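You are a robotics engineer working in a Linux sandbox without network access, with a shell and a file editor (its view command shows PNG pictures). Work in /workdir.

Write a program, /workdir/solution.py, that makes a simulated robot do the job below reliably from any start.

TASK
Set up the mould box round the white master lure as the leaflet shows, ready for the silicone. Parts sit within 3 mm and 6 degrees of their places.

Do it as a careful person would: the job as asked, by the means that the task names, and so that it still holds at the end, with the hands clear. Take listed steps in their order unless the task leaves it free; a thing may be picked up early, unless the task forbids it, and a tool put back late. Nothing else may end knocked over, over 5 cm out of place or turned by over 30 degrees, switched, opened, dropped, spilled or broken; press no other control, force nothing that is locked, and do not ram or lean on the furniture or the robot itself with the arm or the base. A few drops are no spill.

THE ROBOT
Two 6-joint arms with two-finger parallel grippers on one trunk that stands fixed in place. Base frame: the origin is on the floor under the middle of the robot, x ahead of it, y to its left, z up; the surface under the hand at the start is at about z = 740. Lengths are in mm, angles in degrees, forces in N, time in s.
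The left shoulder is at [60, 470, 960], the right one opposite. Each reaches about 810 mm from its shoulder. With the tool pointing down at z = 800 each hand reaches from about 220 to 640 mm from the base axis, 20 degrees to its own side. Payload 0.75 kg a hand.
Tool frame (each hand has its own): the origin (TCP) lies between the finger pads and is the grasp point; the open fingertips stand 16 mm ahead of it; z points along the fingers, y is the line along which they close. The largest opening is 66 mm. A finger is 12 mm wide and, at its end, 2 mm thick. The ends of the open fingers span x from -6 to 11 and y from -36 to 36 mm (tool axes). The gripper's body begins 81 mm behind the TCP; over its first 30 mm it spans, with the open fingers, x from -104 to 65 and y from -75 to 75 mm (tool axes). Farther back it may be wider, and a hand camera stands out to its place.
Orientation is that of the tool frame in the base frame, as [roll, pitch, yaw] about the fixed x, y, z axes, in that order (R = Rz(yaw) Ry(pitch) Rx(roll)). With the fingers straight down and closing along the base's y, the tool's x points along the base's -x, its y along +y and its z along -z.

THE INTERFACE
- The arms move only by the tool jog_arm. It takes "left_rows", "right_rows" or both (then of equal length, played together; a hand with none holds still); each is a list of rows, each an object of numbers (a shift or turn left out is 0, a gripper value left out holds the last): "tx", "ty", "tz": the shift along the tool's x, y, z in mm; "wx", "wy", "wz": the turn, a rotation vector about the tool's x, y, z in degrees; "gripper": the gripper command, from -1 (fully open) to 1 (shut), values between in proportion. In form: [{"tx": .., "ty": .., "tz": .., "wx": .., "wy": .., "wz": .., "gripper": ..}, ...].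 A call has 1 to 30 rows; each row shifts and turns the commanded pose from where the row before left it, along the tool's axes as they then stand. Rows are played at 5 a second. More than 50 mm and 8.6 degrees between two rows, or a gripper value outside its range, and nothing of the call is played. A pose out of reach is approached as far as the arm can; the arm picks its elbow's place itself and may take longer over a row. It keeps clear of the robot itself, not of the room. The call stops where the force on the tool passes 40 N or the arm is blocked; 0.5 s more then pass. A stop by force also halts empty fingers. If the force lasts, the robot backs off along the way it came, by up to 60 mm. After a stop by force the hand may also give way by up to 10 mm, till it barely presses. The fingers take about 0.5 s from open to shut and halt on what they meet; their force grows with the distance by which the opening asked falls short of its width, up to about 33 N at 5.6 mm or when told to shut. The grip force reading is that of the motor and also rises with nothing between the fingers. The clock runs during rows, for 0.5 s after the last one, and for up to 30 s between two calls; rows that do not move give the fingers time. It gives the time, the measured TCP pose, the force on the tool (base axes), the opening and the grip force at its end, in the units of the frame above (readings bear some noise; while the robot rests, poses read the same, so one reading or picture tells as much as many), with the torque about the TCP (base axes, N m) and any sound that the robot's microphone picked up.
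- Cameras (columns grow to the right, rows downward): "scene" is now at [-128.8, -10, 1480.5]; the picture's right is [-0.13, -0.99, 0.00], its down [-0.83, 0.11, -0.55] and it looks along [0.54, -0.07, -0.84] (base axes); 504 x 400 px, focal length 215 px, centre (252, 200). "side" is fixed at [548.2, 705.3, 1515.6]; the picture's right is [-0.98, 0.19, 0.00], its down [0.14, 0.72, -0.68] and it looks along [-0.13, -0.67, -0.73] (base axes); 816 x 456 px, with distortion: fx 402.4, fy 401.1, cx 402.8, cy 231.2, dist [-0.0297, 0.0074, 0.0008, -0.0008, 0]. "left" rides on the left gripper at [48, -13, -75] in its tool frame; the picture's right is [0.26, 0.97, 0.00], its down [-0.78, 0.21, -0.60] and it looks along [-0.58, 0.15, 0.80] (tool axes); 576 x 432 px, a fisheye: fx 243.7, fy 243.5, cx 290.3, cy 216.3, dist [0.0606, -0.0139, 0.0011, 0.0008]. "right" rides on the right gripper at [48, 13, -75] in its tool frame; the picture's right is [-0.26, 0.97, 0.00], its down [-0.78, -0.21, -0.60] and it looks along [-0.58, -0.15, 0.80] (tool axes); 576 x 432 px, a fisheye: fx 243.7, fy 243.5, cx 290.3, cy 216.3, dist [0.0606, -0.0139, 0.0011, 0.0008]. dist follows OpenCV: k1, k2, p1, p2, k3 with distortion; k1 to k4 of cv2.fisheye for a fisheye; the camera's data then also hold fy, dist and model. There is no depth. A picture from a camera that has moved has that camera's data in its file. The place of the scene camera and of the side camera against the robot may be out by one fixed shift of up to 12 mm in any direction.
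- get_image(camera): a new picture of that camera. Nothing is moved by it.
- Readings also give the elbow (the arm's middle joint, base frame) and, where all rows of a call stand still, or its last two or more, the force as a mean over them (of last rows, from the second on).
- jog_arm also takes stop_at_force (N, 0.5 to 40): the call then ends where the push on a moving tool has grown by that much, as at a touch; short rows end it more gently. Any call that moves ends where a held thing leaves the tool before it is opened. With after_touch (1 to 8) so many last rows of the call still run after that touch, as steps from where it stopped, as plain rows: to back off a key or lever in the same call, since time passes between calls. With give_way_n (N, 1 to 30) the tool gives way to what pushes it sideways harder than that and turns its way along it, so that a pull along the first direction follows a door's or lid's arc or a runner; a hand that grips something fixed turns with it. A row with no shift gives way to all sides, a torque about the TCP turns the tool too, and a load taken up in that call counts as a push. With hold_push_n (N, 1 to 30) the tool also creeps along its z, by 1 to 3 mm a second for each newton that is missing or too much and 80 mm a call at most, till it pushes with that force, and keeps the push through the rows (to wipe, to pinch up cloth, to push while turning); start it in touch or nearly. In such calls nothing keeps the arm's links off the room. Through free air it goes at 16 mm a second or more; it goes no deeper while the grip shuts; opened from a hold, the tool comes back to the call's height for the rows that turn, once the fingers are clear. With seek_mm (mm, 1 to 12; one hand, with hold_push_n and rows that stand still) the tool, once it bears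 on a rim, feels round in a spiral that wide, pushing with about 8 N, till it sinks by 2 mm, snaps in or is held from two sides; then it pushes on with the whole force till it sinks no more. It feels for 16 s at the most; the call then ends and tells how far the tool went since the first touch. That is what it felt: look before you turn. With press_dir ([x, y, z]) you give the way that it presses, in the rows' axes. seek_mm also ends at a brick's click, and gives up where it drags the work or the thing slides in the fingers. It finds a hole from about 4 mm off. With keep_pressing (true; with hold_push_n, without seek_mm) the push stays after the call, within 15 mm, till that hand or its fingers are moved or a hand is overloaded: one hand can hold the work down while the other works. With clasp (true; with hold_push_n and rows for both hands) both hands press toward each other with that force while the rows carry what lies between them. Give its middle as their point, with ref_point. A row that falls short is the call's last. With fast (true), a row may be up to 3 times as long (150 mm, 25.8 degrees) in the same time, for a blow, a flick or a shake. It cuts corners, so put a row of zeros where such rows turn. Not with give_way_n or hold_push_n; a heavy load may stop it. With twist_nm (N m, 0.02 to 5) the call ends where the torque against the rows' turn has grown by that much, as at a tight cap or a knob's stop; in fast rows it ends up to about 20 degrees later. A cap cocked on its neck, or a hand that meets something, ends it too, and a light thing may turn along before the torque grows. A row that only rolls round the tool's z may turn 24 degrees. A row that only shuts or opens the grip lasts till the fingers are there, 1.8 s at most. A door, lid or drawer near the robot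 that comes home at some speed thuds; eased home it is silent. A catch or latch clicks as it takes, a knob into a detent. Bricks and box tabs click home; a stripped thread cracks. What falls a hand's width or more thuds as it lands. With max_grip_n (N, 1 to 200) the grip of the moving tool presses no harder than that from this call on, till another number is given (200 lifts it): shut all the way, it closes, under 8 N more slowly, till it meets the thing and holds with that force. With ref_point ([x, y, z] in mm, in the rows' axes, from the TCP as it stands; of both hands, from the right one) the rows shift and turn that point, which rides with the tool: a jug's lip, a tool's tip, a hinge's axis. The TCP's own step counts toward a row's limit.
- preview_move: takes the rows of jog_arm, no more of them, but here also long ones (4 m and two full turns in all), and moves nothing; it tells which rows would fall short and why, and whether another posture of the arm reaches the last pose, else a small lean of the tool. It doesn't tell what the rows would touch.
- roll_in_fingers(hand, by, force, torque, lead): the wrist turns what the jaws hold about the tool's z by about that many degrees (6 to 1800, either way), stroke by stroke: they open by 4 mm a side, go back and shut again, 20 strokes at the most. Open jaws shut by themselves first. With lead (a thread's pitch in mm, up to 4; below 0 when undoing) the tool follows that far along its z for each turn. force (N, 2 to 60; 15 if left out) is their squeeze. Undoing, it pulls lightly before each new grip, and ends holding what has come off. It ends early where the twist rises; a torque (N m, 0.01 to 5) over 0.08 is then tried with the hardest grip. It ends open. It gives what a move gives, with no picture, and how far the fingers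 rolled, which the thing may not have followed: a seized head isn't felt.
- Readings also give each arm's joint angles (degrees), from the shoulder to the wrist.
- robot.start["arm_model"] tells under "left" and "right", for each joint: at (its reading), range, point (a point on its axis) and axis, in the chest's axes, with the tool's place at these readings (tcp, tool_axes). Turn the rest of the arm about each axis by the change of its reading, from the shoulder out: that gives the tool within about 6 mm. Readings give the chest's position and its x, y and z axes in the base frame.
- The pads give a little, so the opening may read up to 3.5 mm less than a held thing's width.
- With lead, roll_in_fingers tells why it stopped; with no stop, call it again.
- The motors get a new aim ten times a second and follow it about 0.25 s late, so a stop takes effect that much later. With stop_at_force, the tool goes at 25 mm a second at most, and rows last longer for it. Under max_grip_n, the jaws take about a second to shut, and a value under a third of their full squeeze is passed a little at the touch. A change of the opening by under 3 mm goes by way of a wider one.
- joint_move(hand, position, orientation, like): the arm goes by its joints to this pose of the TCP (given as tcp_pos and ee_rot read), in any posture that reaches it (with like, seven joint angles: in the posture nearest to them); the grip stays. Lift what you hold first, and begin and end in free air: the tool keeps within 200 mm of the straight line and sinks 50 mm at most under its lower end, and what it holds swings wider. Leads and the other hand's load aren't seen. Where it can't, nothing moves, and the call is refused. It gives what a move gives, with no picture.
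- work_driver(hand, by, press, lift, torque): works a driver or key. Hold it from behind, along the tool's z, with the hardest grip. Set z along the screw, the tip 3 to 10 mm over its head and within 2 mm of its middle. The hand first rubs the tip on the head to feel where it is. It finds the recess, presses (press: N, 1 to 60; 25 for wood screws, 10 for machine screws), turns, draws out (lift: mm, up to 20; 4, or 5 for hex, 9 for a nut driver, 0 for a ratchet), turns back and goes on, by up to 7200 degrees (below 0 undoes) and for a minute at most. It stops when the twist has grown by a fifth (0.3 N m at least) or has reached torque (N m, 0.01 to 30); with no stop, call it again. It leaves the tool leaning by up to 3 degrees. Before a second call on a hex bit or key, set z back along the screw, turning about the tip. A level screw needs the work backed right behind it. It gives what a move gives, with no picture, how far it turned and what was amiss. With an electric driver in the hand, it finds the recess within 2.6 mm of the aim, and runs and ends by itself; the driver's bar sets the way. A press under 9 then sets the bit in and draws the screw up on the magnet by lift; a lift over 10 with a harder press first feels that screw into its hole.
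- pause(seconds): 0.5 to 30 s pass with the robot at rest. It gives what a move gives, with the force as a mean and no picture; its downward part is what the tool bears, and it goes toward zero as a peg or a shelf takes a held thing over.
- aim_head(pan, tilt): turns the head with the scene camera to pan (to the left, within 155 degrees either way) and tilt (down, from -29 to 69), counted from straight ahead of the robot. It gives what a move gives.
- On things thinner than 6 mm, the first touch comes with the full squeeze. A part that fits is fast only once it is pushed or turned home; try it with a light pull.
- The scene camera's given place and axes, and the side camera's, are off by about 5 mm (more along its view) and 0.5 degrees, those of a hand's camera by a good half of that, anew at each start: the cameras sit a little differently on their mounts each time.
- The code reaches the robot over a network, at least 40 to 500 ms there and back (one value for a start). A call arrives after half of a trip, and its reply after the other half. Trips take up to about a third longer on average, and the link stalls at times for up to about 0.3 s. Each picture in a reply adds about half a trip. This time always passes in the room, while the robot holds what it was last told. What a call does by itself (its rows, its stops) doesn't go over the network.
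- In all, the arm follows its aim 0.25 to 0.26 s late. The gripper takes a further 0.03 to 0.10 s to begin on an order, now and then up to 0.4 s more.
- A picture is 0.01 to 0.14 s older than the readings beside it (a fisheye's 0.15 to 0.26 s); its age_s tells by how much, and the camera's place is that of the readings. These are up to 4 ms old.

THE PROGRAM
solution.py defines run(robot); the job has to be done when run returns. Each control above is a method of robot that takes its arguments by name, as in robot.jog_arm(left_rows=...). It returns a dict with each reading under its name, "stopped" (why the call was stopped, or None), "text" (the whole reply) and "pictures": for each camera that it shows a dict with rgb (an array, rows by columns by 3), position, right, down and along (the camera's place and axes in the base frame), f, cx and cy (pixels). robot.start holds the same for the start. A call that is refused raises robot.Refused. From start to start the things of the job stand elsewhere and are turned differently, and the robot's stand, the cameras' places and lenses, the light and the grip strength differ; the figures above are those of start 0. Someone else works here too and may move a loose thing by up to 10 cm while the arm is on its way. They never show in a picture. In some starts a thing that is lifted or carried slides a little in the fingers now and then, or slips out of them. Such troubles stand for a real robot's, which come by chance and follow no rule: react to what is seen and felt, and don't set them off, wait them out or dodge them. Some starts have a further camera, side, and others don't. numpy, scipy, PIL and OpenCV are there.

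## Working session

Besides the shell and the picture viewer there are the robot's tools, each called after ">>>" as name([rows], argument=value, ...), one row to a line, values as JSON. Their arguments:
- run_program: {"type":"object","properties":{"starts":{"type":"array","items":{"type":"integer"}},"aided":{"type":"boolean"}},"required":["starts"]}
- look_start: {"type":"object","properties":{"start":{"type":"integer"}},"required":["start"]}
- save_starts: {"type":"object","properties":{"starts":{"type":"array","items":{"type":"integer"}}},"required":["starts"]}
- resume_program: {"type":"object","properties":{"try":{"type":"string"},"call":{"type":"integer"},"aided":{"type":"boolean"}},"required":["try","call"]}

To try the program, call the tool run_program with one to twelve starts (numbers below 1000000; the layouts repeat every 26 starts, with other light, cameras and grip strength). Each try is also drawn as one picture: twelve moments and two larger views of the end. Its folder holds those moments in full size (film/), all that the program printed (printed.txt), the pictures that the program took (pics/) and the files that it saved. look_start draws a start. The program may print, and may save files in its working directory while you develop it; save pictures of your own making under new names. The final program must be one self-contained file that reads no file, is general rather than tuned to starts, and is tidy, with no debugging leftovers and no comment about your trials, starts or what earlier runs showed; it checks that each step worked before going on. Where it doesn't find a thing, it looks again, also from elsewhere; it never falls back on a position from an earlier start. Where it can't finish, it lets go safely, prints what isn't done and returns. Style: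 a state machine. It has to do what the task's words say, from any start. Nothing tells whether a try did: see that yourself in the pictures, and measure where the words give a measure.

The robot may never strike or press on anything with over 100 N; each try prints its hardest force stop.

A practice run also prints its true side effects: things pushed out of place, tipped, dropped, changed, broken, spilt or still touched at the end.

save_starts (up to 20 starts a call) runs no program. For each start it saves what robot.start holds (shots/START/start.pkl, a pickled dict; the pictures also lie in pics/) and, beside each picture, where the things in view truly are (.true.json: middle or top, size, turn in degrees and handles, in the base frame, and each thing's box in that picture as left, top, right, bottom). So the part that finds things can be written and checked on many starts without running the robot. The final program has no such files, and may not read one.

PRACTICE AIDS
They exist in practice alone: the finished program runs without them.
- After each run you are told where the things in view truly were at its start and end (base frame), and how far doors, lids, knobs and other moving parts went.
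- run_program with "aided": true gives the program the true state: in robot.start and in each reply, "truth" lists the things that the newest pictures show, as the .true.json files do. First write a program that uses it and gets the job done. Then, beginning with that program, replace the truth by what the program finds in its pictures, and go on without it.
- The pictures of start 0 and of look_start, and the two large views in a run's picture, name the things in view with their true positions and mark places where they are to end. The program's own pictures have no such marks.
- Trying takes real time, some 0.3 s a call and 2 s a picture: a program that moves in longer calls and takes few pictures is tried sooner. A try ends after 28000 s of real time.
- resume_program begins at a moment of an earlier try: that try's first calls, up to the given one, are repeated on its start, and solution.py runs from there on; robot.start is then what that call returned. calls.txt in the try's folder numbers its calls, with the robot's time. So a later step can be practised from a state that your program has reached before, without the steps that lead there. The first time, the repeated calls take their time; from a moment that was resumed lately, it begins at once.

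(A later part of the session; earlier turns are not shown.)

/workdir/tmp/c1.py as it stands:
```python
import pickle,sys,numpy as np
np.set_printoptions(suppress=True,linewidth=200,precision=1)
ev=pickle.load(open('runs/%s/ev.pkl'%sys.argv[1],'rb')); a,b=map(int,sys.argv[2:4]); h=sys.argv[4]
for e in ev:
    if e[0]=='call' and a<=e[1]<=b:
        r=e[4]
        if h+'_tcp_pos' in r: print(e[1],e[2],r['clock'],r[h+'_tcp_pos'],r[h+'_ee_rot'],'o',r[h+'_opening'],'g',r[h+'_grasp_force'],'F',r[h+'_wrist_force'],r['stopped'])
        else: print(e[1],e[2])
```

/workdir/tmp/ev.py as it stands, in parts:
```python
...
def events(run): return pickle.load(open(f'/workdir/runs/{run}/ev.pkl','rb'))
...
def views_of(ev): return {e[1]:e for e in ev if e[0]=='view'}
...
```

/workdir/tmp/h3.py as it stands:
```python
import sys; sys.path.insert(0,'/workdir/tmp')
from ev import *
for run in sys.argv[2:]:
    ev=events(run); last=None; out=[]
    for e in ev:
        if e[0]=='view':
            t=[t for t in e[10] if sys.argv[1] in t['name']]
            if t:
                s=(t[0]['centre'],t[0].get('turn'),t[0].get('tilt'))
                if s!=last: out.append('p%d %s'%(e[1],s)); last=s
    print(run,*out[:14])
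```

>>> run_program(starts=[13,5,1,17,22,11,0,12], aided=true)

```text
start 13: the program ran to its end; ended at 331 s after 164 calls; force stops 0; side effects: none; picture: runs/014_start13/film.png
truly, at the start (base frame, mm): mould plate middle [470.0, -71.0, 751.0], turned -81.0 degrees; parting bed middle [315.0, -90.0, 748.0], turned 101.0 degrees; master lure middle [729.0, 350.0, 749.0], turned 50.0 degrees; sprue wedge middle [500.0, 163.0, 759.0], turned -88.0 degrees; brass key peg middle [450.0, 285.0, 759.0], turned 167.0 degrees; brass key peg middle [626.0, -35.0, 750.0], turned 30.0 degrees; brass key peg middle [346.0, 157.0, 759.0], turned -115.0 degrees; brass key peg middle [607.0, -124.0, 750.0], turned 101.0 degrees; grooved corner post middle [269.0, -419.0, 771.0], turned -74.0 degrees; grooved corner post middle [628.0, -183.0, 750.0], turned -40.0 degrees; grooved corner post middle [440.0, -515.0, 771.0], turned -117.0 degrees; grooved corner post middle [340.0, -456.0, 780.0], turned -134.0 degrees; long mould wall middle [577.0, -352.0, 777.0], turned -89.0 degrees; long mould wall middle [512.0, -354.0, 777.0], turned -89.0 degrees; short mould wall middle [446.0, -300.0, 777.0], turned -89.0 degrees; short mould wall middle [448.0, -410.0, 777.0], turned -89.0 degrees
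truly, at the end (base frame, mm): mould plate middle [470.0, -71.0, 751.0], turned -81.0 degrees; parting bed middle [470.0, -70.0, 768.0], turned 99.0 degrees; master lure middle [345.0, 0.0, 749.0], turned 103.0 degrees; sprue wedge middle [500.0, 163.0, 759.0], turned -88.0 degrees; brass key peg middle [450.0, 285.0, 759.0], turned 167.0 degrees; brass key peg middle [626.0, -35.0, 750.0], turned 30.0 degrees; brass key peg middle [346.0, 157.0, 759.0], turned -115.0 degrees; brass key peg middle [607.0, -124.0, 750.0], turned 101.0 degrees; grooved corner post middle [269.0, -419.0, 771.0], turned -74.0 degrees; grooved corner post middle [628.0, -183.0, 750.0], turned -40.0 degrees; grooved corner post middle [440.0, -515.0, 771.0], turned -117.0 degrees; grooved corner post middle [340.0, -456.0, 780.0], turned -134.0 degrees; long mould wall middle [577.0, -352.0, 777.0], turned -89.0 degrees; long mould wall middle [512.0, -354.0, 777.0], turned -89.0 degrees; short mould wall middle [446.0, -300.0, 777.0], turned -89.0 degrees; short mould wall middle [448.0, -410.0, 777.0], turned -89.0 degrees
CHECK: the bed does not sit in its place
CARRY: the arm was stopped on its way
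GRASP: the part is no longer in the fingers
placed 1 clock 330.7 real 479 cpu 50 pics 46 MB 368

start 5: the program ran to its end; ended at 256 s after 141 calls; force stops 0; side effects: none; picture: runs/014_start5/film.png
truly, at the start (base frame, mm): mould plate middle [346.0, -80.0, 751.0], turned -95.0 degrees; parting bed middle [366.0, 312.0, 757.0], turned 82.0 degrees; master lure middle [513.0, 129.0, 753.0], turned 113.0 degrees; sprue wedge middle [459.0, -92.0, 750.0], turned 119.0 degrees; brass key peg middle [574.0, 309.0, 759.0], turned 148.0 degrees; brass key peg middle [574.0, 358.0, 759.0], turned -169.0 degrees; brass key peg middle [610.0, 95.0, 750.0], turned 105.0 degrees; brass key peg middle [610.0, 143.0, 750.0], turned 157.0 degrees; grooved corner post middle [428.0, -520.0, 771.0], turned -174.0 degrees; grooved corner post middle [515.0, -124.0, 771.0], turned 73.0 degrees; grooved corner post middle [625.0, -196.0, 771.0], turned -68.0 degrees; grooved corner post middle [496.0, -449.0, 780.0], turned -53.0 degrees; long mould wall middle [597.0, -361.0, 777.0], turned -90.0 degrees; long mould wall middle [532.0, -360.0, 777.0], turned -90.0 degrees; short mould wall middle [467.0, -305.0, 777.0], turned -90.0 degrees; short mould wall middle [467.0, -415.0, 777.0], turned -90.0 degrees
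truly, at the end (base frame, mm): mould plate middle [346.0, -80.0, 751.0], turned -95.0 degrees; parting bed middle [346.0, -79.0, 768.0], turned -95.0 degrees; master lure middle [350.0, -71.0, 777.0], turned -96.0 degrees; sprue wedge middle [339.0, -162.0, 780.0], turned -95.0 degrees; brass key peg middle [574.0, 309.0, 759.0], turned 148.0 degrees; brass key peg middle [574.0, 358.0, 759.0], turned -169.0 degrees; brass key peg middle [610.0, 95.0, 750.0], turned 105.0 degrees; brass key peg middle [610.0, 143.0, 750.0], turned 157.0 degrees; grooved corner post middle [428.0, -520.0, 771.0], turned -174.0 degrees; grooved corner post middle [515.0, -124.0, 771.0], turned 73.0 degrees; grooved corner post middle [625.0, -196.0, 771.0], turned -68.0 degrees; grooved corner post middle [496.0, -449.0, 780.0], turned -53.0 degrees; long mould wall middle [597.0, -361.0, 777.0], turned -90.0 degrees; long mould wall middle [532.0, -360.0, 777.0], turned -90.0 degrees; short mould wall middle [467.0, -305.0, 777.0], turned -90.0 degrees; short mould wall middle [467.0, -415.0, 777.0], turned -90.0 degrees
placed 3 clock 256.2 real 406 cpu 44 pics 42 MB 367

start 1: the program ran to its end; ended at 308 s after 147 calls; force stops 0; side effects: none; picture: runs/014_start1/film.png
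truly, at the start (base frame, mm): mould plate middle [462.0, -120.0, 751.0], turned 92.0 degrees; parting bed middle [401.0, 276.0, 757.0], turned -100.0 degrees; master lure middle [718.0, 251.0, 749.0], turned 121.0 degrees; sprue wedge middle [449.0, 51.0, 750.0], turned -168.0 degrees; brass key peg middle [628.0, 366.0, 750.0], turned 6.0 degrees; brass key peg middle [530.0, 133.0, 759.0], turned 0.0 degrees; brass key peg middle [368.0, 354.0, 759.0], turned -96.0 degrees; brass key peg middle [457.0, 298.0, 759.0], turned -75.0 degrees; grooved corner post middle [459.0, -323.0, 780.0], turned -26.0 degrees; grooved corner post middle [386.0, -252.0, 753.0], turned 180.0 degrees; grooved corner post middle [633.0, -216.0, 771.0], turned -31.0 degrees; grooved corner post middle [498.0, -565.0, 750.0], turned 178.0 degrees; long mould wall middle [618.0, -413.0, 777.0], turned -90.0 degrees; long mould wall middle [553.0, -413.0, 777.0], turned -90.0 degrees; short mould wall middle [488.0, -358.0, 777.0], turned -90.0 degrees; short mould wall middle [488.0, -468.0, 777.0], turned -90.0 degrees
truly, at the end (base frame, mm): mould plate middle [462.0, -120.0, 751.0], turned 92.0 degrees; parting bed middle [461.0, -120.0, 768.0], turned -88.0 degrees; master lure middle [464.0, -110.0, 777.0], turned -89.0 degrees; sprue wedge middle [465.0, -204.0, 780.0], turned -88.0 degrees; brass key peg middle [628.0, 366.0, 750.0], turned 6.0 degrees; brass key peg middle [530.0, 133.0, 759.0], turned 0.0 degrees; brass key peg middle [368.0, 353.0, 759.0], turned -91.0 degrees; brass key peg middle [457.0, 298.0, 759.0], turned -75.0 degrees; grooved corner post middle [459.0, -323.0, 780.0], turned -26.0 degrees; grooved corner post middle [386.0, -252.0, 753.0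], turned 180.0 degrees; grooved corner post middle [633.0, -216.0, 771.0], turned -31.0 degrees; grooved corner post middle [498.0, -565.0, 750.0], turned 178.0 degrees; long mould wall middle [618.0, -413.0, 777.0], turned -90.0 degrees; long mould wall middle [553.0, -413.0, 777.0], turned -90.0 degrees; short mould wall middle [488.0, -358.0, 777.0], turned -90.0 degrees; short mould wall middle [488.0, -468.0, 777.0], turned -90.0 degrees
placed 3 clock 308.3 real 445 cpu 45 pics 43 MB 372

start 17: the program ran to its end; ended at 335 s after 162 calls; force stops 0; side effects: none; picture: runs/014_start17/film.png
truly, at the start (base frame, mm): mould plate middle [439.0, -3.0, 751.0], turned 154.0 degrees; parting bed middle [368.0, 267.0, 757.0], turned -90.0 degrees; master lure middle [714.0, 309.0, 749.0], turned -80.0 degrees; sprue wedge middle [571.0, 134.0, 750.0], turned -167.0 degrees; brass key peg middle [314.0, 204.0, 759.0], turned 132.0 degrees; brass key peg middle [431.0, 205.0, 759.0], turned -107.0 degrees; brass key peg middle [449.0, 379.0, 759.0], turned 68.0 degrees; brass key peg middle [560.0, 413.0, 750.0], turned -130.0 degrees; grooved corner post middle [470.0, -355.0, 780.0], turned -127.0 degrees; grooved corner post middle [613.0, -342.0, 771.0], turned 84.0 degrees; grooved corner post middle [574.0, -204.0, 753.0], turned 0.0 degrees; grooved corner post middle [329.0, -280.0, 780.0], turned 163.0 degrees; long mould wall middle [568.0, -363.0, 777.0], turned -90.0 degrees; long mould wall middle [503.0, -363.0, 777.0], turned -90.0 degrees; short mould wall middle [438.0, -308.0, 777.0], turned -90.0 degrees; short mould wall middle [438.0, -418.0, 777.0], turned -90.0 degrees
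truly, at the end (base frame, mm): mould plate middle [439.0, -3.0, 751.0], turned 154.0 degrees; parting bed middle [439.0, -2.0, 768.0], turned 154.0 degrees; master lure middle [449.0, -10.0, 777.0], turned 155.0 degrees; sprue wedge middle [364.0, 34.0, 780.0], turned 154.0 degrees; brass key peg middle [314.0, 204.0, 759.0], turned 132.0 degrees; brass key peg middle [431.0, 205.0, 759.0], turned -107.0 degrees; brass key peg middle [449.0, 379.0, 759.0], turned 68.0 degrees; brass key peg middle [560.0, 413.0, 750.0], turned -130.0 degrees; grooved corner post middle [470.0, -355.0, 780.0], turned -127.0 degrees; grooved corner post middle [613.0, -342.0, 771.0], turned 84.0 degrees; grooved corner post middle [574.0, -204.0, 753.0], turned 0.0 degrees; grooved corner post middle [329.0, -280.0, 780.0], turned 163.0 degrees; long mould wall middle [568.0, -363.0, 777.0], turned -90.0 degrees; long mould wall middle [503.0, -363.0, 777.0], turned -90.0 degrees; short mould wall middle [438.0, -308.0, 777.0], turned -90.0 degrees; short mould wall middle [438.0, -418.0, 777.0], turned -90.0 degrees
GRASP: the hand was stopped
placed 3 clock 334.8 real 481 cpu 50 pics 48 MB 366

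start 22: the program ran to its end; ended at 331 s after 168 calls; force stops 0; side effects: none; picture: runs/014_start22/film.png
truly, at the start (base frame, mm): mould plate middle [538.0, -122.0, 751.0], turned -82.0 degrees; parting bed middle [407.0, 273.0, 756.0], turned 90.0 degrees; master lure middle [677.0, 335.0, 749.0], turned 179.0 degrees; sprue wedge middle [575.0, 339.0, 754.0], turned 66.0 degrees; brass key peg middle [744.0, 224.0, 750.0], turned -150.0 degrees; brass key peg middle [413.0, 7.0, 750.0], turned 67.0 degrees; brass key peg middle [532.0, 255.0, 759.0], turned -179.0 degrees; brass key peg middle [532.0, 103.0, 759.0], turned 96.0 degrees; grooved corner post middle [751.0, -320.0, 750.0], turned 84.0 degrees; grooved corner post middle [652.0, -114.0, 771.0], turned -82.0 degrees; grooved corner post middle [515.0, -518.0, 780.0], turned 54.0 degrees; grooved corner post middle [435.0, -320.0, 780.0], turned 24.0 degrees; long mould wall middle [675.0, -406.0, 777.0], turned -87.0 degrees; long mould wall middle [611.0, -410.0, 777.0], turned -87.0 degrees; short mould wall middle [543.0, -358.0, 777.0], turned -87.0 degrees; short mould wall middle [549.0, -468.0, 777.0], turned -87.0 degrees
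truly, at the end (base frame, mm): mould plate middle [538.0, -122.0, 751.0], turned -82.0 degrees; parting bed middle [538.0, -123.0, 768.0], turned -82.0 degrees; master lure middle [538.0, -112.0, 777.0], turned -82.0 degrees; sprue wedge middle [574.0, 339.0, 754.0], turned 64.0 degrees; brass key peg middle [744.0, 224.0, 750.0], turned -150.0 degrees; brass key peg middle [413.0, 7.0, 750.0], turned 67.0 degrees; brass key peg middle [530.0, 254.0, 759.0], turned -179.0 degrees; brass key peg middle [531.0, 102.0, 759.0], turned 96.0 degrees; grooved corner post middle [751.0, -320.0, 750.0], turned 84.0 degrees; grooved corner post middle [652.0, -114.0, 771.0], turned -82.0 degrees; grooved corner post middle [515.0, -518.0, 780.0], turned 54.0 degrees; grooved corner post middle [435.0, -320.0, 780.0], turned 24.0 degrees; long mould wall middle [675.0, -406.0, 777.0], turned -87.0 degrees; long mould wall middle [611.0, -410.0, 777.0], turned -87.0 degrees; short mould wall middle [543.0, -358.0, 777.0], turned -87.0 degrees; short mould wall middle [549.0, -468.0, 777.0], turned -87.0 degrees
CHECK: the bed does not sit in its place
placed 2 clock 331.3 real 501 cpu 53 pics 48 MB 368

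start 11: the program ran to its end; ended at 332 s after 166 calls; force stops 0; side effects: mould sprue is still touched; picture: runs/014_start11/film.png
truly, at the start (base frame, mm): mould plate middle [514.0, -61.0, 751.0], turned -95.0 degrees; parting bed middle [665.0, 291.0, 753.0], turned 55.0 degrees; master lure middle [468.0, 307.0, 758.0], turned -91.0 degrees; sprue wedge middle [357.0, 102.0, 750.0], turned 138.0 degrees; brass key peg middle [558.0, 404.0, 744.0], turned -1.0 degrees; brass key peg middle [377.0, 43.0, 750.0], turned 135.0 degrees; brass key peg middle [307.0, 99.0, 750.0], turned 31.0 degrees; brass key peg middle [583.0, 155.0, 759.0], turned -88.0 degrees; grooved corner post middle [359.0, -124.0, 771.0], turned 10.0 degrees; grooved corner post middle [353.0, -171.0, 771.0], turned 153.0 degrees; grooved corner post middle [654.0, -444.0, 750.0], turned -11.0 degrees; grooved corner post middle [546.0, -456.0, 780.0], turned -170.0 degrees; long mould wall middle [568.0, -392.0, 777.0], turned -82.0 degrees; long mould wall middle [503.0, -401.0, 777.0], turned -82.0 degrees; short mould wall middle [431.0, -356.0, 777.0], turned -82.0 degrees; short mould wall middle [447.0, -465.0, 777.0], turned -82.0 degrees
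truly, at the end (base frame, mm): mould plate middle [513.0, -61.0, 751.0], turned -95.0 degrees; parting bed middle [513.0, -61.0, 768.0], turned 85.0 degrees; master lure middle [511.0, -67.0, 777.0], turned 86.0 degrees; sprue wedge middle [520.0, 23.0, 785.0], turned 85.0 degrees; brass key peg middle [558.0, 404.0, 744.0], turned -1.0 degrees; brass key peg middle [377.0, 43.0, 750.0], turned 135.0 degrees; brass key peg middle [307.0, 99.0, 750.0], turned 31.0 degrees; brass key peg middle [583.0, 155.0, 759.0], turned -88.0 degrees; grooved corner post middle [359.0, -124.0, 771.0], turned 10.0 degrees; grooved corner post middle [353.0, -171.0, 771.0], turned 153.0 degrees; grooved corner post middle [654.0, -444.0, 750.0], turned -11.0 degrees; grooved corner post middle [546.0, -456.0, 780.0], turned -170.0 degrees; long mould wall middle [568.0, -392.0, 777.0], turned -82.0 degrees; long mould wall middle [503.0, -401.0, 777.0], turned -82.0 degrees; short mould wall middle [431.0, -356.0, 777.0], turned -82.0 degrees; short mould wall middle [447.0, -465.0, 777.0], turned -82.0 degrees
placed 2 clock 332.3 real 489 cpu 53 pics 49 MB 366

start 0: the program ran to its end; ended at 332 s after 138 calls; force stops 0; side effects: mould master is still touched; mould master does not stay where it was left; picture: runs/014_start0/film.png
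truly, at the start (base frame, mm): mould plate middle [434.0, -88.0, 751.0], turned 149.0 degrees; parting bed middle [428.0, 194.0, 757.0], turned -38.0 degrees; master lure middle [657.0, 262.0, 749.0], turned -94.0 degrees; sprue wedge middle [520.0, 436.0, 750.0], turned -47.0 degrees; brass key peg middle [624.0, 387.0, 750.0], turned 13.0 degrees; brass key peg middle [286.0, 145.0, 750.0], turned -148.0 degrees; brass key peg middle [427.0, 386.0, 759.0], turned -154.0 degrees; brass key peg middle [612.0, -20.0, 750.0], turned 73.0 degrees; grooved corner post middle [275.0, -436.0, 771.0], turned -167.0 degrees; grooved corner post middle [651.0, -303.0, 750.0], turned -153.0 degrees; grooved corner post middle [329.0, -302.0, 780.0], turned -87.0 degrees; grooved corner post middle [659.0, -342.0, 771.0], turned 110.0 degrees; long mould wall middle [579.0, -389.0, 777.0], turned -83.0 degrees; long mould wall middle [515.0, -397.0, 777.0], turned -83.0 degrees; short mould wall middle [443.0, -351.0, 777.0], turned -83.0 degrees; short mould wall middle [457.0, -460.0, 777.0], turned -83.0 degrees
truly, at the end (base frame, mm): mould plate middle [434.0, -88.0, 751.0], turned 149.0 degrees; parting bed middle [435.0, -88.0, 768.0], turned 149.0 degrees; master lure middle [441.0, -95.0, 787.0], turned 150.0 degrees; sprue wedge middle [520.0, 436.0, 750.0], turned -47.0 degrees; brass key peg middle [624.0, 387.0, 750.0], turned 13.0 degrees; brass key peg middle [286.0, 145.0, 750.0], turned -148.0 degrees; brass key peg middle [427.0, 386.0, 759.0], turned -154.0 degrees; brass key peg middle [612.0, -20.0, 750.0], turned 73.0 degrees; grooved corner post middle [275.0, -436.0, 771.0], turned -167.0 degrees; grooved corner post middle [651.0, -303.0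, 750.0], turned -153.0 degrees; grooved corner post middle [329.0, -302.0, 780.0], turned -87.0 degrees; grooved corner post middle [659.0, -342.0, 771.0], turned 110.0 degrees; long mould wall middle [579.0, -389.0, 777.0], turned -83.0 degrees; long mould wall middle [515.0, -397.0, 777.0], turned -83.0 degrees; short mould wall middle [443.0, -351.0, 777.0], turned -83.0 degrees; short mould wall middle [457.0, -460.0, 777.0], turned -83.0 degrees
placed 1 clock 331.5 real 476 cpu 72 pics 45 MB 369

start 12: the program ran to its end; ended at 289 s after 146 calls; force stops 0; side effects: none; picture: runs/014_start12/film.png
truly, at the start (base frame, mm): mould plate middle [474.0, 8.0, 751.0], turned -27.0 degrees; parting bed middle [400.0, 370.0, 757.0], turned -173.0 degrees; master lure middle [738.0, 354.0, 749.0], turned -59.0 degrees; sprue wedge middle [374.0, 158.0, 759.0], turned 139.0 degrees; brass key peg middle [314.0, 163.0, 759.0], turned 125.0 degrees; brass key peg middle [576.0, 386.0, 759.0], turned -112.0 degrees; brass key peg middle [318.0, 289.0, 759.0], turned 14.0 degrees; brass key peg middle [562.0, 154.0, 759.0], turned 21.0 degrees; grooved corner post middle [269.0, -104.0, 771.0], turned 118.0 degrees; grooved corner post middle [384.0, -450.0, 780.0], turned 153.0 degrees; grooved corner post middle [342.0, -147.0, 771.0], turned -123.0 degrees; grooved corner post middle [621.0, -253.0, 771.0], turned 40.0 degrees; long mould wall middle [568.0, -384.0, 777.0], turned -99.0 degrees; long mould wall middle [504.0, -374.0, 777.0], turned -99.0 degrees; short mould wall middle [448.0, -309.0, 777.0], turned -99.0 degrees; short mould wall middle [431.0, -418.0, 777.0], turned -99.0 degrees
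truly, at the end (base frame, mm): mould plate middle [474.0, 8.0, 751.0], turned -27.0 degrees; parting bed middle [474.0, 7.0, 768.0], turned -27.0 degrees; master lure middle [469.0, 13.0, 777.0], turned -28.0 degrees; sprue wedge middle [549.0, -31.0, 780.0], turned -27.0 degrees; brass key peg middle [314.0, 163.0, 759.0], turned 125.0 degrees; brass key peg middle [576.0, 386.0, 759.0], turned -112.0 degrees; brass key peg middle [318.0, 289.0, 759.0], turned 14.0 degrees; brass key peg middle [562.0, 154.0, 759.0], turned 21.0 degrees; grooved corner post middle [269.0, -104.0, 771.0], turned 118.0 degrees; grooved corner post middle [384.0, -450.0, 780.0], turned 153.0 degrees; grooved corner post middle [342.0, -147.0, 771.0], turned -123.0 degrees; grooved corner post middle [621.0, -253.0, 771.0], turned 40.0 degrees; long mould wall middle [568.0, -384.0, 777.0], turned -99.0 degrees; long mould wall middle [504.0, -374.0, 777.0], turned -99.0 degrees; short mould wall middle [448.0, -309.0, 777.0], turned -99.0 degrees; short mould wall middle [431.0, -418.0, 777.0], turned -99.0 degrees
placed 3 clock 289.3 real 433 cpu 46 pics 42 MB 368
```

```bash
cd /workdir; for s in 13 22 17 0; do echo == $s; cut -c1-200 runs/014_start$s/log.txt | tail -n +9 | grep -v "^ *[0-9.]* c[0-9]*   obs" | sed 's/left joints.*//' ; done
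```

```text
== 13
  81.1 c41 CHOOSE bed [315.2 -91.7 747.7] -> [0.0 0.0] r tilt0 o66[ 0  0 -1] r tilt0 o66[ 0  0 -1]
 113.8 c44 APPROACH GRASP p18 0.88/296 [315.2 -91.3 747.7] [315.0, -90.0, 748.0]
 123.2 c52 GRASP p20 hold [-0.5  0.1 -0.2  0.2 -0.2  0.1] 0.88/269 o57.8 F 29.3
 131.5 c57     tuck [-2.6 -3.9 13.3 -4.5  1.6  0.1] F [9.5, 8.4, -6.1] o 57.8 29.6
 132.8 c58     tuck [-1.9 -3.6  4.2 -4.3  1.6  0.1] F [-6.1, -6.9, 2.3] o 57.8 29.8
 135.3 c60     tuck [ 1.2 -4.3  0.7 -4.0  1.5  0.1] F [-12.9, -16.8, 4.8] o 58.0 4.7
 136.6 c61     tuck [ 1.6  0.9  1.1 -3.7  0.1  0.1] F [15.6, 14.1, -5.5] o 58.0 4.0
 138.4 c62     tuck [ 1.8 -1.6 -1.0 -0.3 -0.3  0.1] F [-13.4, -12.6, 4.0] o 58.5 4.0
 142.4 c65   judge bed False 0.87/292 [ 1.4  0.2  1.7  0.4 -2.2  0.0] [1.8 3.0] 0.97/156 TRUE [1.0 1.0 2.0] t3
 142.4 c65 CHECK SETBACK the bed does not sit in its place p23
 145.1 c67 RECOVER CHOOSE p23
 169.4 c75 INSPECT CHOOSE p25
 169.4 c75 CHOOSE bed [471.6 -73.7 769.9] -> [0.0 0.0] r tilt2 o66[ 0  0 -1] r tilt0 o66[ 0  0 -1]
 172.7 c77 APPROACH GRASP p26 0.78/296 [471.5 -73.4 769.7] [471.0, -70.0, 770.0]
 182.2 c85 GRASP p28 hold [ 0.5  0.1 -0.3  0.1  0.1  0.1] 0.91/267 o57.8 F 30.0
 189.2 c90     tuck [-2.3 -3.2 13.0 -4.2  1.7 -0.1] F [14.4, 13.8, -5.2] o 57.8 29.9
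 190.5 c91     tuck [-2.6 -3.1  4.6 -4.2  1.8 -0.1] F [2.1, 1.6, 3.5] o 57.8 29.8
 193.1 c93     tuck [ 1.4 -5.1  1.1 -4.3  1.3  0.1] F [-14.2, -18.3, 4.8] o 58.1 4.0
 194.4 c94     tuck [ 1.8  0.5  1.3 -3.4  0.0  0.0] F [15.2, 13.2, -3.6] o 58.0 3.5
 195.7 c95     tuck [ 1.8 -0.2 -0.7 -0.5 -0.3  0.2] F [-12.7, -12.3, 2.9] o 58.0 4.0
 200.0 c98   judge bed True 0.86/287 [ 0.0 -0.2  0.2  0.4 -1.0  0.1] [0.4 1.1] 0.97/155 TRUE [0.0 1.0 0.0] t0
 200.0 c98 CHECK bed p31 0.86/287 TRUE [-0.0  1.1  0.0] t0
 200.0 c98 CHOOSE lure [731.5 345.2 751.5] -> [-9.5  1.7] l tilt-37 SKEW[-18.1   1.5  23.9] o63[-12   0  -4] l tilt-40 o52[-12   0  -4] r tilt0 o52[-12   0  -4] r tilt0 o46[-12   0  -4]
 213.0 c101 APPROACH GRASP p32 0.78/158 [729.9 345.9 751.1] [729.0, 350.0, 749.0]
 227.2 c112 GRASP p34 hold [ 5.9 -0.8  5.1  1.7 -2.4 -9.3] 0.79/136 o36.4 F 29.6
 233.7 c113    ! jog_arm None left hand out of reach, approached as far as the arm can: row 23 (row 23: the arm would meet the robot's body; short by 9.0 mm and 0.0 degrees) / 
 233.7 c113 CARRY SETBACK the arm was stopped on its way p34
 236.1 c115 RECOVER CARRY p34
 251.3 c122 SET_DOWN CHECK p35
 251.3 c123 CHECK lure p36 0.88/158 TRUE [-1.6 -0.9  0.4] t2
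 270.0 c129   judge bed True 0.90/727 [-0.1  0.3  0.1  0.1  0.5  0.0] [0.4 0.6] 0.87/216 TRUE [-0.0  1.1  0.0] t0
 270.0 c129 INSPECT CHOOSE p38
 270.0 c129 CHOOSE lure [384.7 421.0 748.9] -> [-9.5  1.7] l tilt-3 o52[-12   0  -4] l tilt-5 o52[-12   0  -4] r tilt0 o52[-12   0  -4] r tilt0 o46[-12   0  -4]
 278.9 c132 APPROACH GRASP p39 0.89/150 [385.6 421.4 749.0] [383.0, 423.0, 749.0]
 289.7 c141 GRASP p41 hold [ 0.1  0.1 -1.4 -0.0 -0.6 -0.1] 0.78/120 o34.7 F 30.0
 303.4 c148 SET_DOWN CHECK p42
 303.4 c149 CHECK lure p43 0.85/148 TRUE [-0.2  1.2  0.1] t2
 303.4 c149 CHOOSE lure [295.4  -2.0 749.1] -> [-9.5  1.7] r tilt1 o52[-12   0  -4] r tilt0 o46[-12   0  -4]
 315.1 c152 APPROACH GRASP p44 0.87/156 [295.7   1.2 748.5] [295.0, 2.0, 749.0]
 326.0 c161 GRASP SETBACK the part is no longer in the fingers p46
 330.7 c164 RECOVER CHOOSE p46
 330.7 c164 TIME UP
== 22
  87.5 c44 CHOOSE bed [407.2 273.6 756.4] -> [0.0 0.0] l tilt-36 o66[ 0  0 -1] l tilt-35 o66[ 0  0 -1] r tilt10 o66[ 0  0 -1] r tilt10 o66[ 0  0 -1]
 115.4 c46 APPROACH GRASP p19 0.98/366 [407.7 273.4 756.2] [407.0, 273.0, 756.0]
 124.9 c54 GRASP p21 hold [ 0.8 -0.0 -0.3 -0.3  0.4 -0.3] 0.99/302 o57.7 F 33.2
 141.9 c62 SET_DOWN CHECK p22
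 141.9 c63 CHECK bed p23 0.97/371 TRUE [0.7 0.2 0.8] t0
 141.9 c63 CHOOSE bed [ 420.5 -120.4  747.5] -> [0.0 0.0] r tilt10 o66[ 0  0 -1] r tilt10 o66[ 0  0 -1]
 153.4 c66 APPROACH GRASP p24 0.92/299 [ 421.2 -120.3  747.9] [419.0, -121.0, 748.0]
 162.4 c74 GRASP p26 hold [-1.0  0.0 -1.2  0.4 -0.3 -0.1] 0.89/283 o57.7 F 32.7
 169.9 c79     tuck [-3.1 -0.6 12.2 -3.6  2.2 -0.3] F [-16.7, -9.2, 0.2] o 57.7 33.2
 171.2 c80     tuck [-3.8 -3.0  4.6 -4.2  1.9 -0.1] F [-12.0, -8.1, 3.2] o 57.7 33.6
 173.6 c82     tuck [ 3.9 -0.3  5.1 -3.7  1.0 -0.1] F [1.3, 1.8, -6.1] o 58.0 4.8
 175.3 c83     tuck [ 2.3  6.3  3.6 -2.5  0.2 -0.2] F [-17.3, -10.1, 2.5] o 58.0 3.3
 176.9 c84     tuck [-1.7  2.1  2.3  0.6 -0.0  0.1] F [18.2, 11.6, -4.0] o 58.0 3.3
 180.2 c87   judge bed False 0.92/287 [ 1.4  1.4  2.7  1.0 -2.3 -0.3] [2.7 4.7] 0.96/149 TRUE [2.0 1.0 3.0] t3
 180.2 c87 CHECK SETBACK the bed does not sit in its place p29
 182.7 c89 RECOVER CHOOSE p29
 201.0 c95 INSPECT CHOOSE p31
 201.0 c95 CHOOSE bed [ 541.6 -119.9  770.9] -> [0.0 0.0] r tilt11 o66[ 0  0 -1] r tilt10 o66[ 0  0 -1]
 207.5 c97 APPROACH GRASP p32 0.95/293 [ 541.4 -119.6  771.0] [540.0, -121.0, 771.0]
 216.7 c105 GRASP p34 hold [-0.4  0.1 -0.5  0.0  0.1  0.0] 0.91/281 o57.7 F 33.5
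 223.4 c110     tuck [-2.9 -3.0  9.3 -3.9  2.0 -0.1] F [-15.7, -10.2, 0.5] o 57.7 32.5
 224.4 c111     tuck [-3.8 -0.4  5.2 -3.8  2.1 -0.1] F [-17.4, -10.0, 1.5] o 57.7 33.5
 226.9 c113     tuck [ 1.3 -1.4  6.5 -3.1  1.6  0.5] F [19.4, 15.2, -4.3] o 58.0 4.1
 228.6 c114     tuck [ 0.8  0.9  0.2 -3.1 -0.1  0.7] F [-3.7, -1.7, 3.4] o 58.2 4.1
 229.8 c115     tuck [ 0.1  0.7 -0.1  0.0  0.2  0.3] F [16.7, 10.4, -4.8] o 58.0 3.0
 233.3 c118   judge bed True 0.94/291 [ 0.4  0.1 -0.0 -0.2 -0.2 -0.0] [0.5 0.4] 0.99/149 TRUE [1.0 0.0 0.0] t0
 233.3 c118 CHECK bed p37 0.94/291 TRUE [ 0.8 -0.1  0.0] t0
 233.3 c118 CHOOSE lure [679.3 336.6 750.7] -> [-9.5  1.7] l tilt32 SKEW[-15.7  -0.5 -25.5] o64[-25   0  -4] l tilt30 o53[-25   0  -4] r tilt-10 o52[-12   0  -4] r tilt-10 o46[-12   0  -4]
 244.5 c121 APPROACH GRASP p38 0.73/124 [679.8 336.6 750.6] [677.0, 335.0, 749.0]
 258.1 c132 GRASP p40 hold [1.8 0.2 4.5 9.8 3.9 9.8] 0.51/90 o30.4 F 33.5
 271.6 c139 SET_DOWN CHECK p41
 271.6 c140 CHECK lure p42 0.83/91 TRUE [-4.9  1.6  0.7] t2
 271.6 c140 CHOOSE lure [410.1 -69.8 748.5] -> [-9.5  1.7] r tilt-12 o52[-12   0  -4] r tilt-10 o46[-12   0  -4]
 284.1 c143 APPROACH GRASP p43 0.90/158 [404.5 -67.4 748.0] [403.0, -69.0, 749.0]
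 295.4 c152 GRASP p45 hold [ 0.3 -0.4 -0.8  0.0 -0.1 -0.4] 0.78/140 o34.8 F 32.7
 312.2 c160     hover [-1.4 -1.7  7.6 -0.2  0.1 -0.1]
 314.5 c162     sink  [ 2.1  2.0  4.5  0.5 -0.5  0.0] F [-15.6, -9.1, 3.4]
 317.7 c165   judge lure True 0.86/158 [-1.2  0.2 -0.5  1.0  0.2 -0.3] [1.5 0.4] 0.99/203 TRUE [-0.5  0.3 -1.0] t2
 317.7 c165 CHECK lure p48 0.86/158 TRUE [-0.5  0.3 -1.0] t2
 317.7 c165 CHOOSE wedge [572.0 341.7 751.0] -> [83.9  0.0] l tilt54 SKEW[24.2  0.0 17.7] o44[0 0 0] l tilt-50 o44[0 0 0] r tilt0 o33[2 0 0] r tilt0 o27[2 0 0]
 331.3 c168 TIME UP
== 17
  78.7 c39 CHOOSE bed [367.9 270.3 756.6] -> [0.0 0.0] l tilt10 o66[ 0  0 -1] l tilt10 o66[ 0  0 -1]
 112.6 c42 APPROACH GRASP p18 0.97/303 [368.2 269.8 757.4] [368.0, 267.0, 757.0]
 123.9 c49    ! jog_arm stopped in row 6 (left hand): the held thing left the tool; the commanded pose is now the measured one 
 123.9 c49 GRASP SETBACK the hand was stopped p19
 128.3 c52 RECOVER CHOOSE p19
 141.9 c57 INSPECT CHOOSE p21
 160.8 c65 SEARCH CHOOSE p24
 160.8 c65 CHOOSE bed [368.0 271.6 757.1] -> [0.0 0.0] l tilt10 o66[ 0  0 -1] l tilt10 o66[ 0  0 -1]
 172.3 c68 APPROACH GRASP p25 0.99/281 [367.9 270.5 757.3] [368.0, 268.0, 757.0]
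 183.1 c76 GRASP p27 hold [-0.1 -0.0 -1.0 -0.1  0.2 -0.1] 0.95/271 o57.7 F 28.3
 193.9 c81     tuck [-4.5 -1.2 13.0 -3.6  2.2 -0.0] F [0.7, 0.9, -3.3] o 57.7 28.0
 195.3 c82     tuck [-2.5 -2.2  3.6 -3.6  2.1 -0.3] F [3.0, -5.9, 2.7] o 57.7 28.2
 198.0 c84     tuck [ 2.1 -2.4  7.4 -3.5  1.7  0.1] F [14.5, -16.1, -5.2] o 58.0 3.6
 199.4 c85     tuck [ 1.7  0.8  1.4 -3.1  0.4  0.1] F [-10.1, 16.1, 2.3] o 58.0 3.9
 200.8 c86     tuck [0.6 0.4 0.8 0.3 0.2 0.1] F [10.2, -15.2, -3.9] o 58.0 3.5
 204.4 c89   judge bed True 0.97/282 [ 0.1 -0.6 -0.2  0.5 -0.2 -0.0] [0.5 0.2] 0.99/154 TRUE [0.0 0.0 0.0] t0
 204.4 c89 CHECK bed p30 0.97/282 TRUE [-0.0  0.3  0.0] t0
 204.4 c89 CHOOSE lure [714.2 314.3 750.8] -> [-9.5  1.7] l tilt-38 SKEW[ 18.3   1.9 -23.7] o63[-12   0  -4] l tilt-40 o52[-12   0  -4] l tilt15 o52[-12   0  -4] l tilt15 o46[-12   0  -4]
 213.1 c91 APPROACH GRASP p31 0.87/156 [713.4 314.4 749.7] [714.0, 309.0, 749.0]
 228.2 c102 GRASP p33 hold [ 4.6  0.2  3.3 -4.5 -0.3  5.9] 0.82/139 o34.7 F 27.7
 248.4 c110 SET_DOWN CHECK p34
 248.4 c111 CHECK lure p35 0.89/158 TRUE [-0.3  0.2  0.6] t2
 248.4 c111 CHOOSE lure [484.9 256.1 757.6] -> [-9.5  1.7] l tilt15 o52[-12   0  -4] l tilt15 o46[-12   0  -4]
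 255.1 c114 APPROACH GRASP p36 0.95/142 [485.4 253.6 757.6] [484.0, 253.0, 758.0]
 267.0 c123 GRASP p38 hold [-0.3  0.4 -1.4  0.1 -0.3  0.6] 0.84/110 o34.7 F 27.9
 281.2 c130     hover [1.3 0.5 9.7 0.0 0.1 0.1]
 283.6 c132     sink  [ 1.0 -0.7  5.1 -0.1 -0.3  0.0] F [-2.6, 2.5, 7.8]
 287.4 c135   judge lure True 0.98/129 [-1.0 -0.3  0.1  0.4  0.3 -0.1] [1.1 0.5] 0.99/114 TRUE [-1.8 -0.1 -1.0] t0
 287.4 c135 CHECK lure p41 0.98/129 TRUE [-1.8 -0.1 -1.0] t0
 287.4 c135 CHOOSE wedge [571.4 137.6 749.5] -> [83.9  0.0] l tilt-10 o44[0 0 0] l tilt-10 o38[0 0 0]
 295.3 c138 APPROACH GRASP p42 0.68/114 [570.5 138.9 750.2] [571.0, 134.0, 750.0]
 307.2 c147 GRASP p44 hold [ 0.9  0.2 -3.1  0.0  0.0  0.0] 0.89/95 o27.0 F 28.0
 318.4 c153     hover [-0.2  0.8  9.9 -0.0  0.0 -0.1]
 320.8 c155     sink  [-0.1  0.9  0.1  0.2  0.2  0.0] F [-5.6, 7.0, 7.3]
 324.2 c158   judge wedge True 0.71/82 [ 0.5  2.1  0.3 -0.4  0.1  0.5] [2.2 0.4] 0.99/169 TRUE [0.5 0.7 0.5] t0
 324.2 c158 CHECK wedge p47 0.71/82 TRUE [0.5 0.7 0.5] t0
 334.8 c162 TIME UP
== 0
 209.2 c74 SEARCH CHOOSE p29
 209.2 c74 CHOOSE bed [428.0 194.5 756.7] -> [0.0 0.0] l tilt-25 o66[ 0  0 -1] l tilt-25 o66[ 0  0 -1]
 229.1 c77 APPROACH GRASP p30 0.95/371 [427.8 195.1 756.0] [428.0, 194.0, 757.0]
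 238.5 c85 GRASP p32 hold [ 0.7  0.1 -1.4  0.3  0.0  0.2] 0.94/300 o57.6 F 33.0
 249.4 c90     tuck [-2.8 -2.9 11.4 -3.8  1.9  0.2] F [-6.9, 14.7, 0.0] o 57.6 33.0
 250.4 c91     tuck [-4.7 -3.3  5.3 -4.0  2.3  0.3] F [-5.0, 9.9, 2.6] o 57.6 33.1
 252.8 c93     tuck [ 1.7 -2.8  5.9 -3.6  2.1  0.2] F [13.1, -21.6, -6.9] o 58.1 4.4
 253.9 c94     tuck [ 1.2  1.1  3.0 -3.5  0.6  0.1] F [-8.5, 19.3, 5.1] o 58.1 4.0
 255.1 c95     tuck [ 0.4  0.1  1.1 -0.1  0.5 -0.0] F [10.3, -19.0, -5.9] o 58.1 4.1
 258.3 c98   judge bed True 0.93/371 [ 0.2 -0.6  0.2 -0.5  0.4  0.0] [0.7 0.7] 0.98/228 TRUE [1.0 0.0 0.0] t0
 258.3 c98 CHECK bed p35 0.93/371 TRUE [0.9 0.3 0.0] t0
 258.3 c98 CHOOSE lure [658.0 263.5 750.2] -> [-9.5  1.7] l tilt-23 SKEW[ 11.8   1.6 -27.6] o63[-12   0  -4] l tilt-25 o52[-12   0  -4] r tilt0 o52[-12   0  -4] r tilt0 o46[-12   0  -4]
 271.4 c101 APPROACH GRASP p36 0.81/156 [655.9 261.3 747.6] [657.0, 262.0, 749.0]
 284.7 c112 GRASP p38 hold [ 5.3  0.2 -0.7 -3.3  7.3  7.7] 0.76/124 o35.0 F 33.0
 301.1 c120 SET_DOWN CHECK p39
 301.1 c121 CHECK lure p40 0.87/156 TRUE [-0.2  2.6  0.9] t2
 301.1 c121 CHOOSE lure [284.8  40.7 748.3] -> [-9.5  1.7] r tilt1 o52[-12   0  -4] r tilt0 o46[-12   0  -4]
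 312.5 c124 APPROACH GRASP p41 0.86/157 [285.9  44.2 748.9] [283.0, 43.0, 749.0]
 322.5 c133 GRASP p43 hold [ 0.0 -0.3 -2.2 -0.1 -0.4 -0.1] 0.83/140 o34.8 F 32.6
 331.5 c138 TIME UP
```

```bash
cd /workdir; python3 tmp/c1.py 014_start17 43 52 left; echo; python3 tmp/c1.py 014_start13 153 163 right; echo; python3 tmp/c1.py 014_start13 112 115 left; head -9 runs/014_start0/log.txt | cut -c1-900; python3 tmp/ev.py 014_start13 44 45 46 014_start17 18 19 27 r=190 size=420
```

```text
43 jog_arm 115.1 [366.2, 267.7, 801.8] [178.5, 7.8, -89.7] o 66.0 g 0.1 F [1.8, -0.9, 3.6] None
44 jog_arm 116.5 [366.2, 267.8, 787.6] [178.5, 7.9, -89.7] o 66.0 g 0.1 F [1.6, -1.6, 3.5] None
45 jog_arm 117.7 [366.3, 269.1, 774.8] [178.6, 8.5, -89.6] o 66.0 g 0.1 F [-0.5, 0.1, 2.6] None
46 jog_arm 118.9 [365.7, 269.1, 770.0] [178.4, 8.5, -89.6] o 66.0 g 0.1 F [0.1, -0.6, 3.5] None
47 get_image
48 jog_arm 121.0 [365.8, 269.1, 769.7] [178.4, 8.5, -89.6] o 57.7 g 27.8 F [0.5, -1.7, 6.7] None
49 jog_arm 123.9 [365.1, 267.0, 815.8] [178.6, 8.0, -89.3] o 0.0 g 20.7 F [1.8, 0.0, 0.3] stopped in row 6 (left hand): the held thing left the tool; the commanded pose is now the measured one
50 jog_arm 125.5 [365.1, 267.0, 815.8] [178.6, 7.9, -89.3] o 8.1 g 0.1 F [-0.4, -0.5, 0.8] None
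51 jog_arm 127.3 [367.5, 265.3, 857.5] [179.5, 7.4, -88.9] o 8.1 g 0.0 F [-0.5, 0.3, -5.1] None
52 joint_move 128.3 [367.4, 265.4, 856.7] [179.4, 7.5, -89.0] o 8.1 g 0.0 F [-0.1, 0.4, 2.0] None

153 jog_arm 317.1 [289.7, -4.6, 805.5] [-179.1, 1.2, -98.2] o 52.0 g 0.1 F [0.3, -0.9, 2.6] None
154 jog_arm 318.6 [292.6, -2.5, 788.2] [-179.2, -2.0, -99.1] o 52.0 g 0.0 F [-5.3, -12.3, 1.7] None
155 jog_arm 319.9 [291.4, -1.0, 776.4] [-179.2, -2.5, -99.1] o 52.0 g 0.1 F [-4.3, -10.1, 2.6] None
156 jog_arm 321.2 [292.4, -0.6, 764.9] [-179.3, -2.0, -99.0] o 52.0 g 0.1 F [1.4, 3.6, 2.2] None
157 jog_arm 322.3 [292.7, -1.1, 760.3] [-179.3, -2.0, -99.0] o 52.0 g 0.1 F [1.9, 4.0, 3.0] None
158 get_image
159 jog_arm 324.1 [292.8, -1.6, 759.8] [-179.1, -2.0, -99.0] o 34.7 g 30.2 F [1.0, 2.5, 7.1] None
160 jog_arm 326.0 [293.7, -0.1, 808.7] [-179.0, -1.4, -98.9] o 0.0 g 22.2 F [-1.4, -1.4, -5.6] None
161 get_image
162 jog_arm 328.1 [294.2, 0.6, 810.0] [-178.9, -1.4, -98.9] o 7.9 g 0.0 F [-0.3, -2.0, -5.1] None
163 jog_arm 329.8 [294.9, 1.9, 854.4] [-178.8, -0.6, -98.8] o 7.9 g 0.0 F [0.0, 0.8, -4.6] None

112 get_image
113 jog_arm 233.7 [297.8, 2.2, 838.9] [-177.4, -44.7, 32.3] o 36.4 g 29.6 F [0.7, -3.8, 2.3] None
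114 jog_arm 235.2 [297.6, 1.4, 858.3] [-178.3, -44.4, 32.8] o 36.4 g 30.0 F [0.3, 0.6, -6.3] None
115 joint_move 236.1 [297.1, 2.0, 855.0] [-177.8, -44.4, 32.5] o 36.4 g 30.1 F [0.2, -1.3, 1.7] None
  67.9 c40 SURVEY p17 28 sightings [-1.0  0.2 -0.0  2.3  0.4  1.1  0.0  0.3  1.3 -0.1 -0.1  0.0  0.1  0.3 -0.4 -0.2  0.9  0.2  0.6 -0.8 -0.8 -0.0 -0.3  1.5  0.2 -0.8 -0.0 -0.6 -0.7 -0.4] real 180 2
  67.9 c40    robot [0.0 0.0 0.0] 0.0
  67.9 c40    plate [435.6 -87.7 751.2] 149.5
  67.9 c40    parts board [453.3 267.6 749.0] 0.2
  67.9 c40    walls board [ 467.7 -404.0  749.0] 7.3
  67.9 c40    room [ 247.4 -646.8  740.0] 0.0
  67.9 c40    leaflet [703.5 -83.2 740.0] 7.9
  67.9 c40    short wall [ 446 -351  777] t0; short wall [ 460 -460  777] t0; long wall [ 517 -398  777] t0; long wall [ 582 -389  777] t0; bed [428 194 757] t1; lure [658 263 750] t4; wedge [519 438 749] t0; peg [623 388 750] t0; peg [613 -20 750] t0; peg [426 386 760] t4; peg [286 146 750] t0; post [ 331 -302  780] t1; post [ 661 -342  771] t0; post [ 277 -437  771] t0;
 209.2 c74 SEARCH CHOOSE p29
```

View /workdir/tmp/a.png

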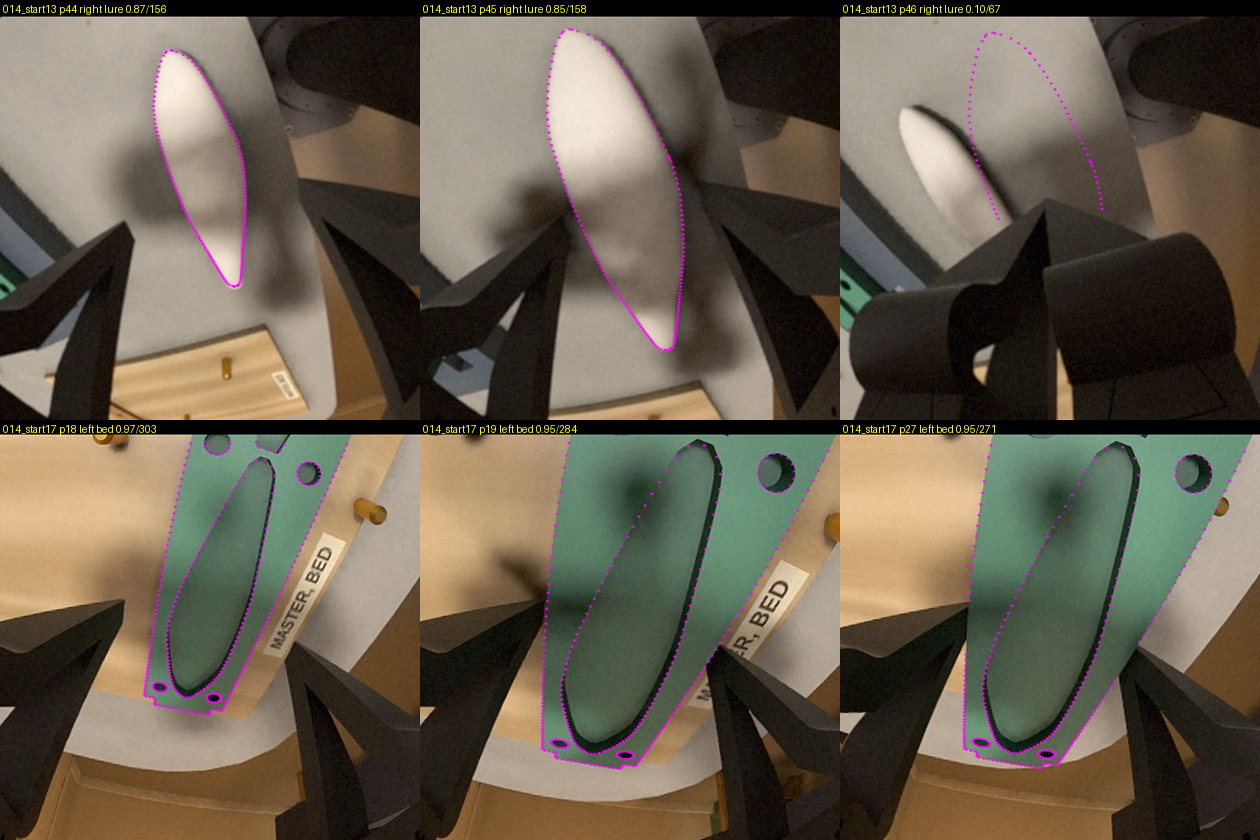

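```bash
cd /workdir; python3 tmp/h3.py "lure" 014_start13 013_start22 013_start17 013_start1; python3 - <<'E'
import sys; sys.path.insert(0,'/workdir/tmp')
from ev import *
ev=events('014_start13'); V=views_of(ev)
print([t for t in V[46][10] if 'lure' in t['name']],[t for t in V[44][10] if 'lure' in t['name']])
E
cat runs/014_start13/calls.txt | tail -8 | cut -c1-300; ls runs/014_start13 runs/014_start13/film; grep -o "post.*" runs/014_start0/log.txt | head -2; cat runs/014_start0/printed.txt
```

```text
014_start13 p1 ([729.0, 350.0, 749.0], None, 2) p34 ([737.0, 349.0, 796.0], None, 2) p35 ([386.0, 425.0, 793.0], None, 2) p36 ([383.0, 423.0, 749.0], None, 2) p41 ([383.0, 424.0, 793.0], None, 2) p42 ([295.0, 1.0, 793.0], None, 1) p43 ([295.0, 2.0, 749.0], None, 2) p46 ([345.0, 0.0, 750.0], None, 179)
013_start22 p1 ([677.0, 335.0, 749.0], None, 2) p38 ([684.0, 331.0, 749.0], None, 2) p45 ([698.0, 354.0, 749.0], None, 2)
013_start17 p1 ([714.0, 309.0, 749.0], None, 2) p26 ([723.0, 306.0, 797.0], None, 21) p27 ([357.0, 261.0, 804.0], None, 22) p28 ([359.0, 262.0, 758.0], None, 2) p31 ([370.0, 263.0, 758.0], None, 2) p38 ([370.0, 262.0, 802.0], None, 2) p39 ([505.0, 434.0, 791.0], None, 3) p40 ([505.0, 435.0, 749.0], None, 2) p43 ([505.0, 436.0, 749.0], None, 2)
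013_start1 p1 ([718.0, 251.0, 749.0], None, 2) p25 ([714.0, 197.0, 749.0], None, 2) p26 ([712.0, 177.0, 749.0], None, 2) p31 ([722.0, 173.0, 749.0], None, 2) p38 ([725.0, 173.0, 749.0], None, 2) p45 ([737.0, 174.0, 796.0], None, 8)
[{'name': 'master lure', 'centre': [345.0, 0.0, 750.0], 'size': [149.0, 37.0, 19.0], 'yaw': 103.0, 'tilt': 179, 'foot_top_z': [740.0, 760.0]}] [{'name': 'master lure', 'centre': [295.0, 2.0, 749.0], 'size': [149.0, 37.0, 19.0], 'yaw': 82.0, 'tilt': 2, 'foot_top_z': [736.0, 761.0]}]
157 322.3 s jog_arm
158 322.5 s get_image
159 324.1 s jog_arm
160 326.0 s jog_arm
161 326.2 s get_image
162 328.1 s jog_arm
163 329.8 s jog_arm
164 330.7 s joint_move
runs/014_start13:
calls.txt
ev.pkl
film
film.png
log.txt
pics
printed.txt
solution.py

runs/014_start13/film:
00_0s.png
01_18s.png
02_31s.png
03_63s.png
04_109s.png
05_123s.png
06_150s.png
07_169s.png
08_200s.png
09_244s.png
10_276s.png
11_331s.png
post [ 331 -302  780] t1; post [ 661 -342  771] t0; post [ 277 -437  771] t0;
placed 1 clock 331.5 real 476 cpu 72 pics 45 MB 369
```

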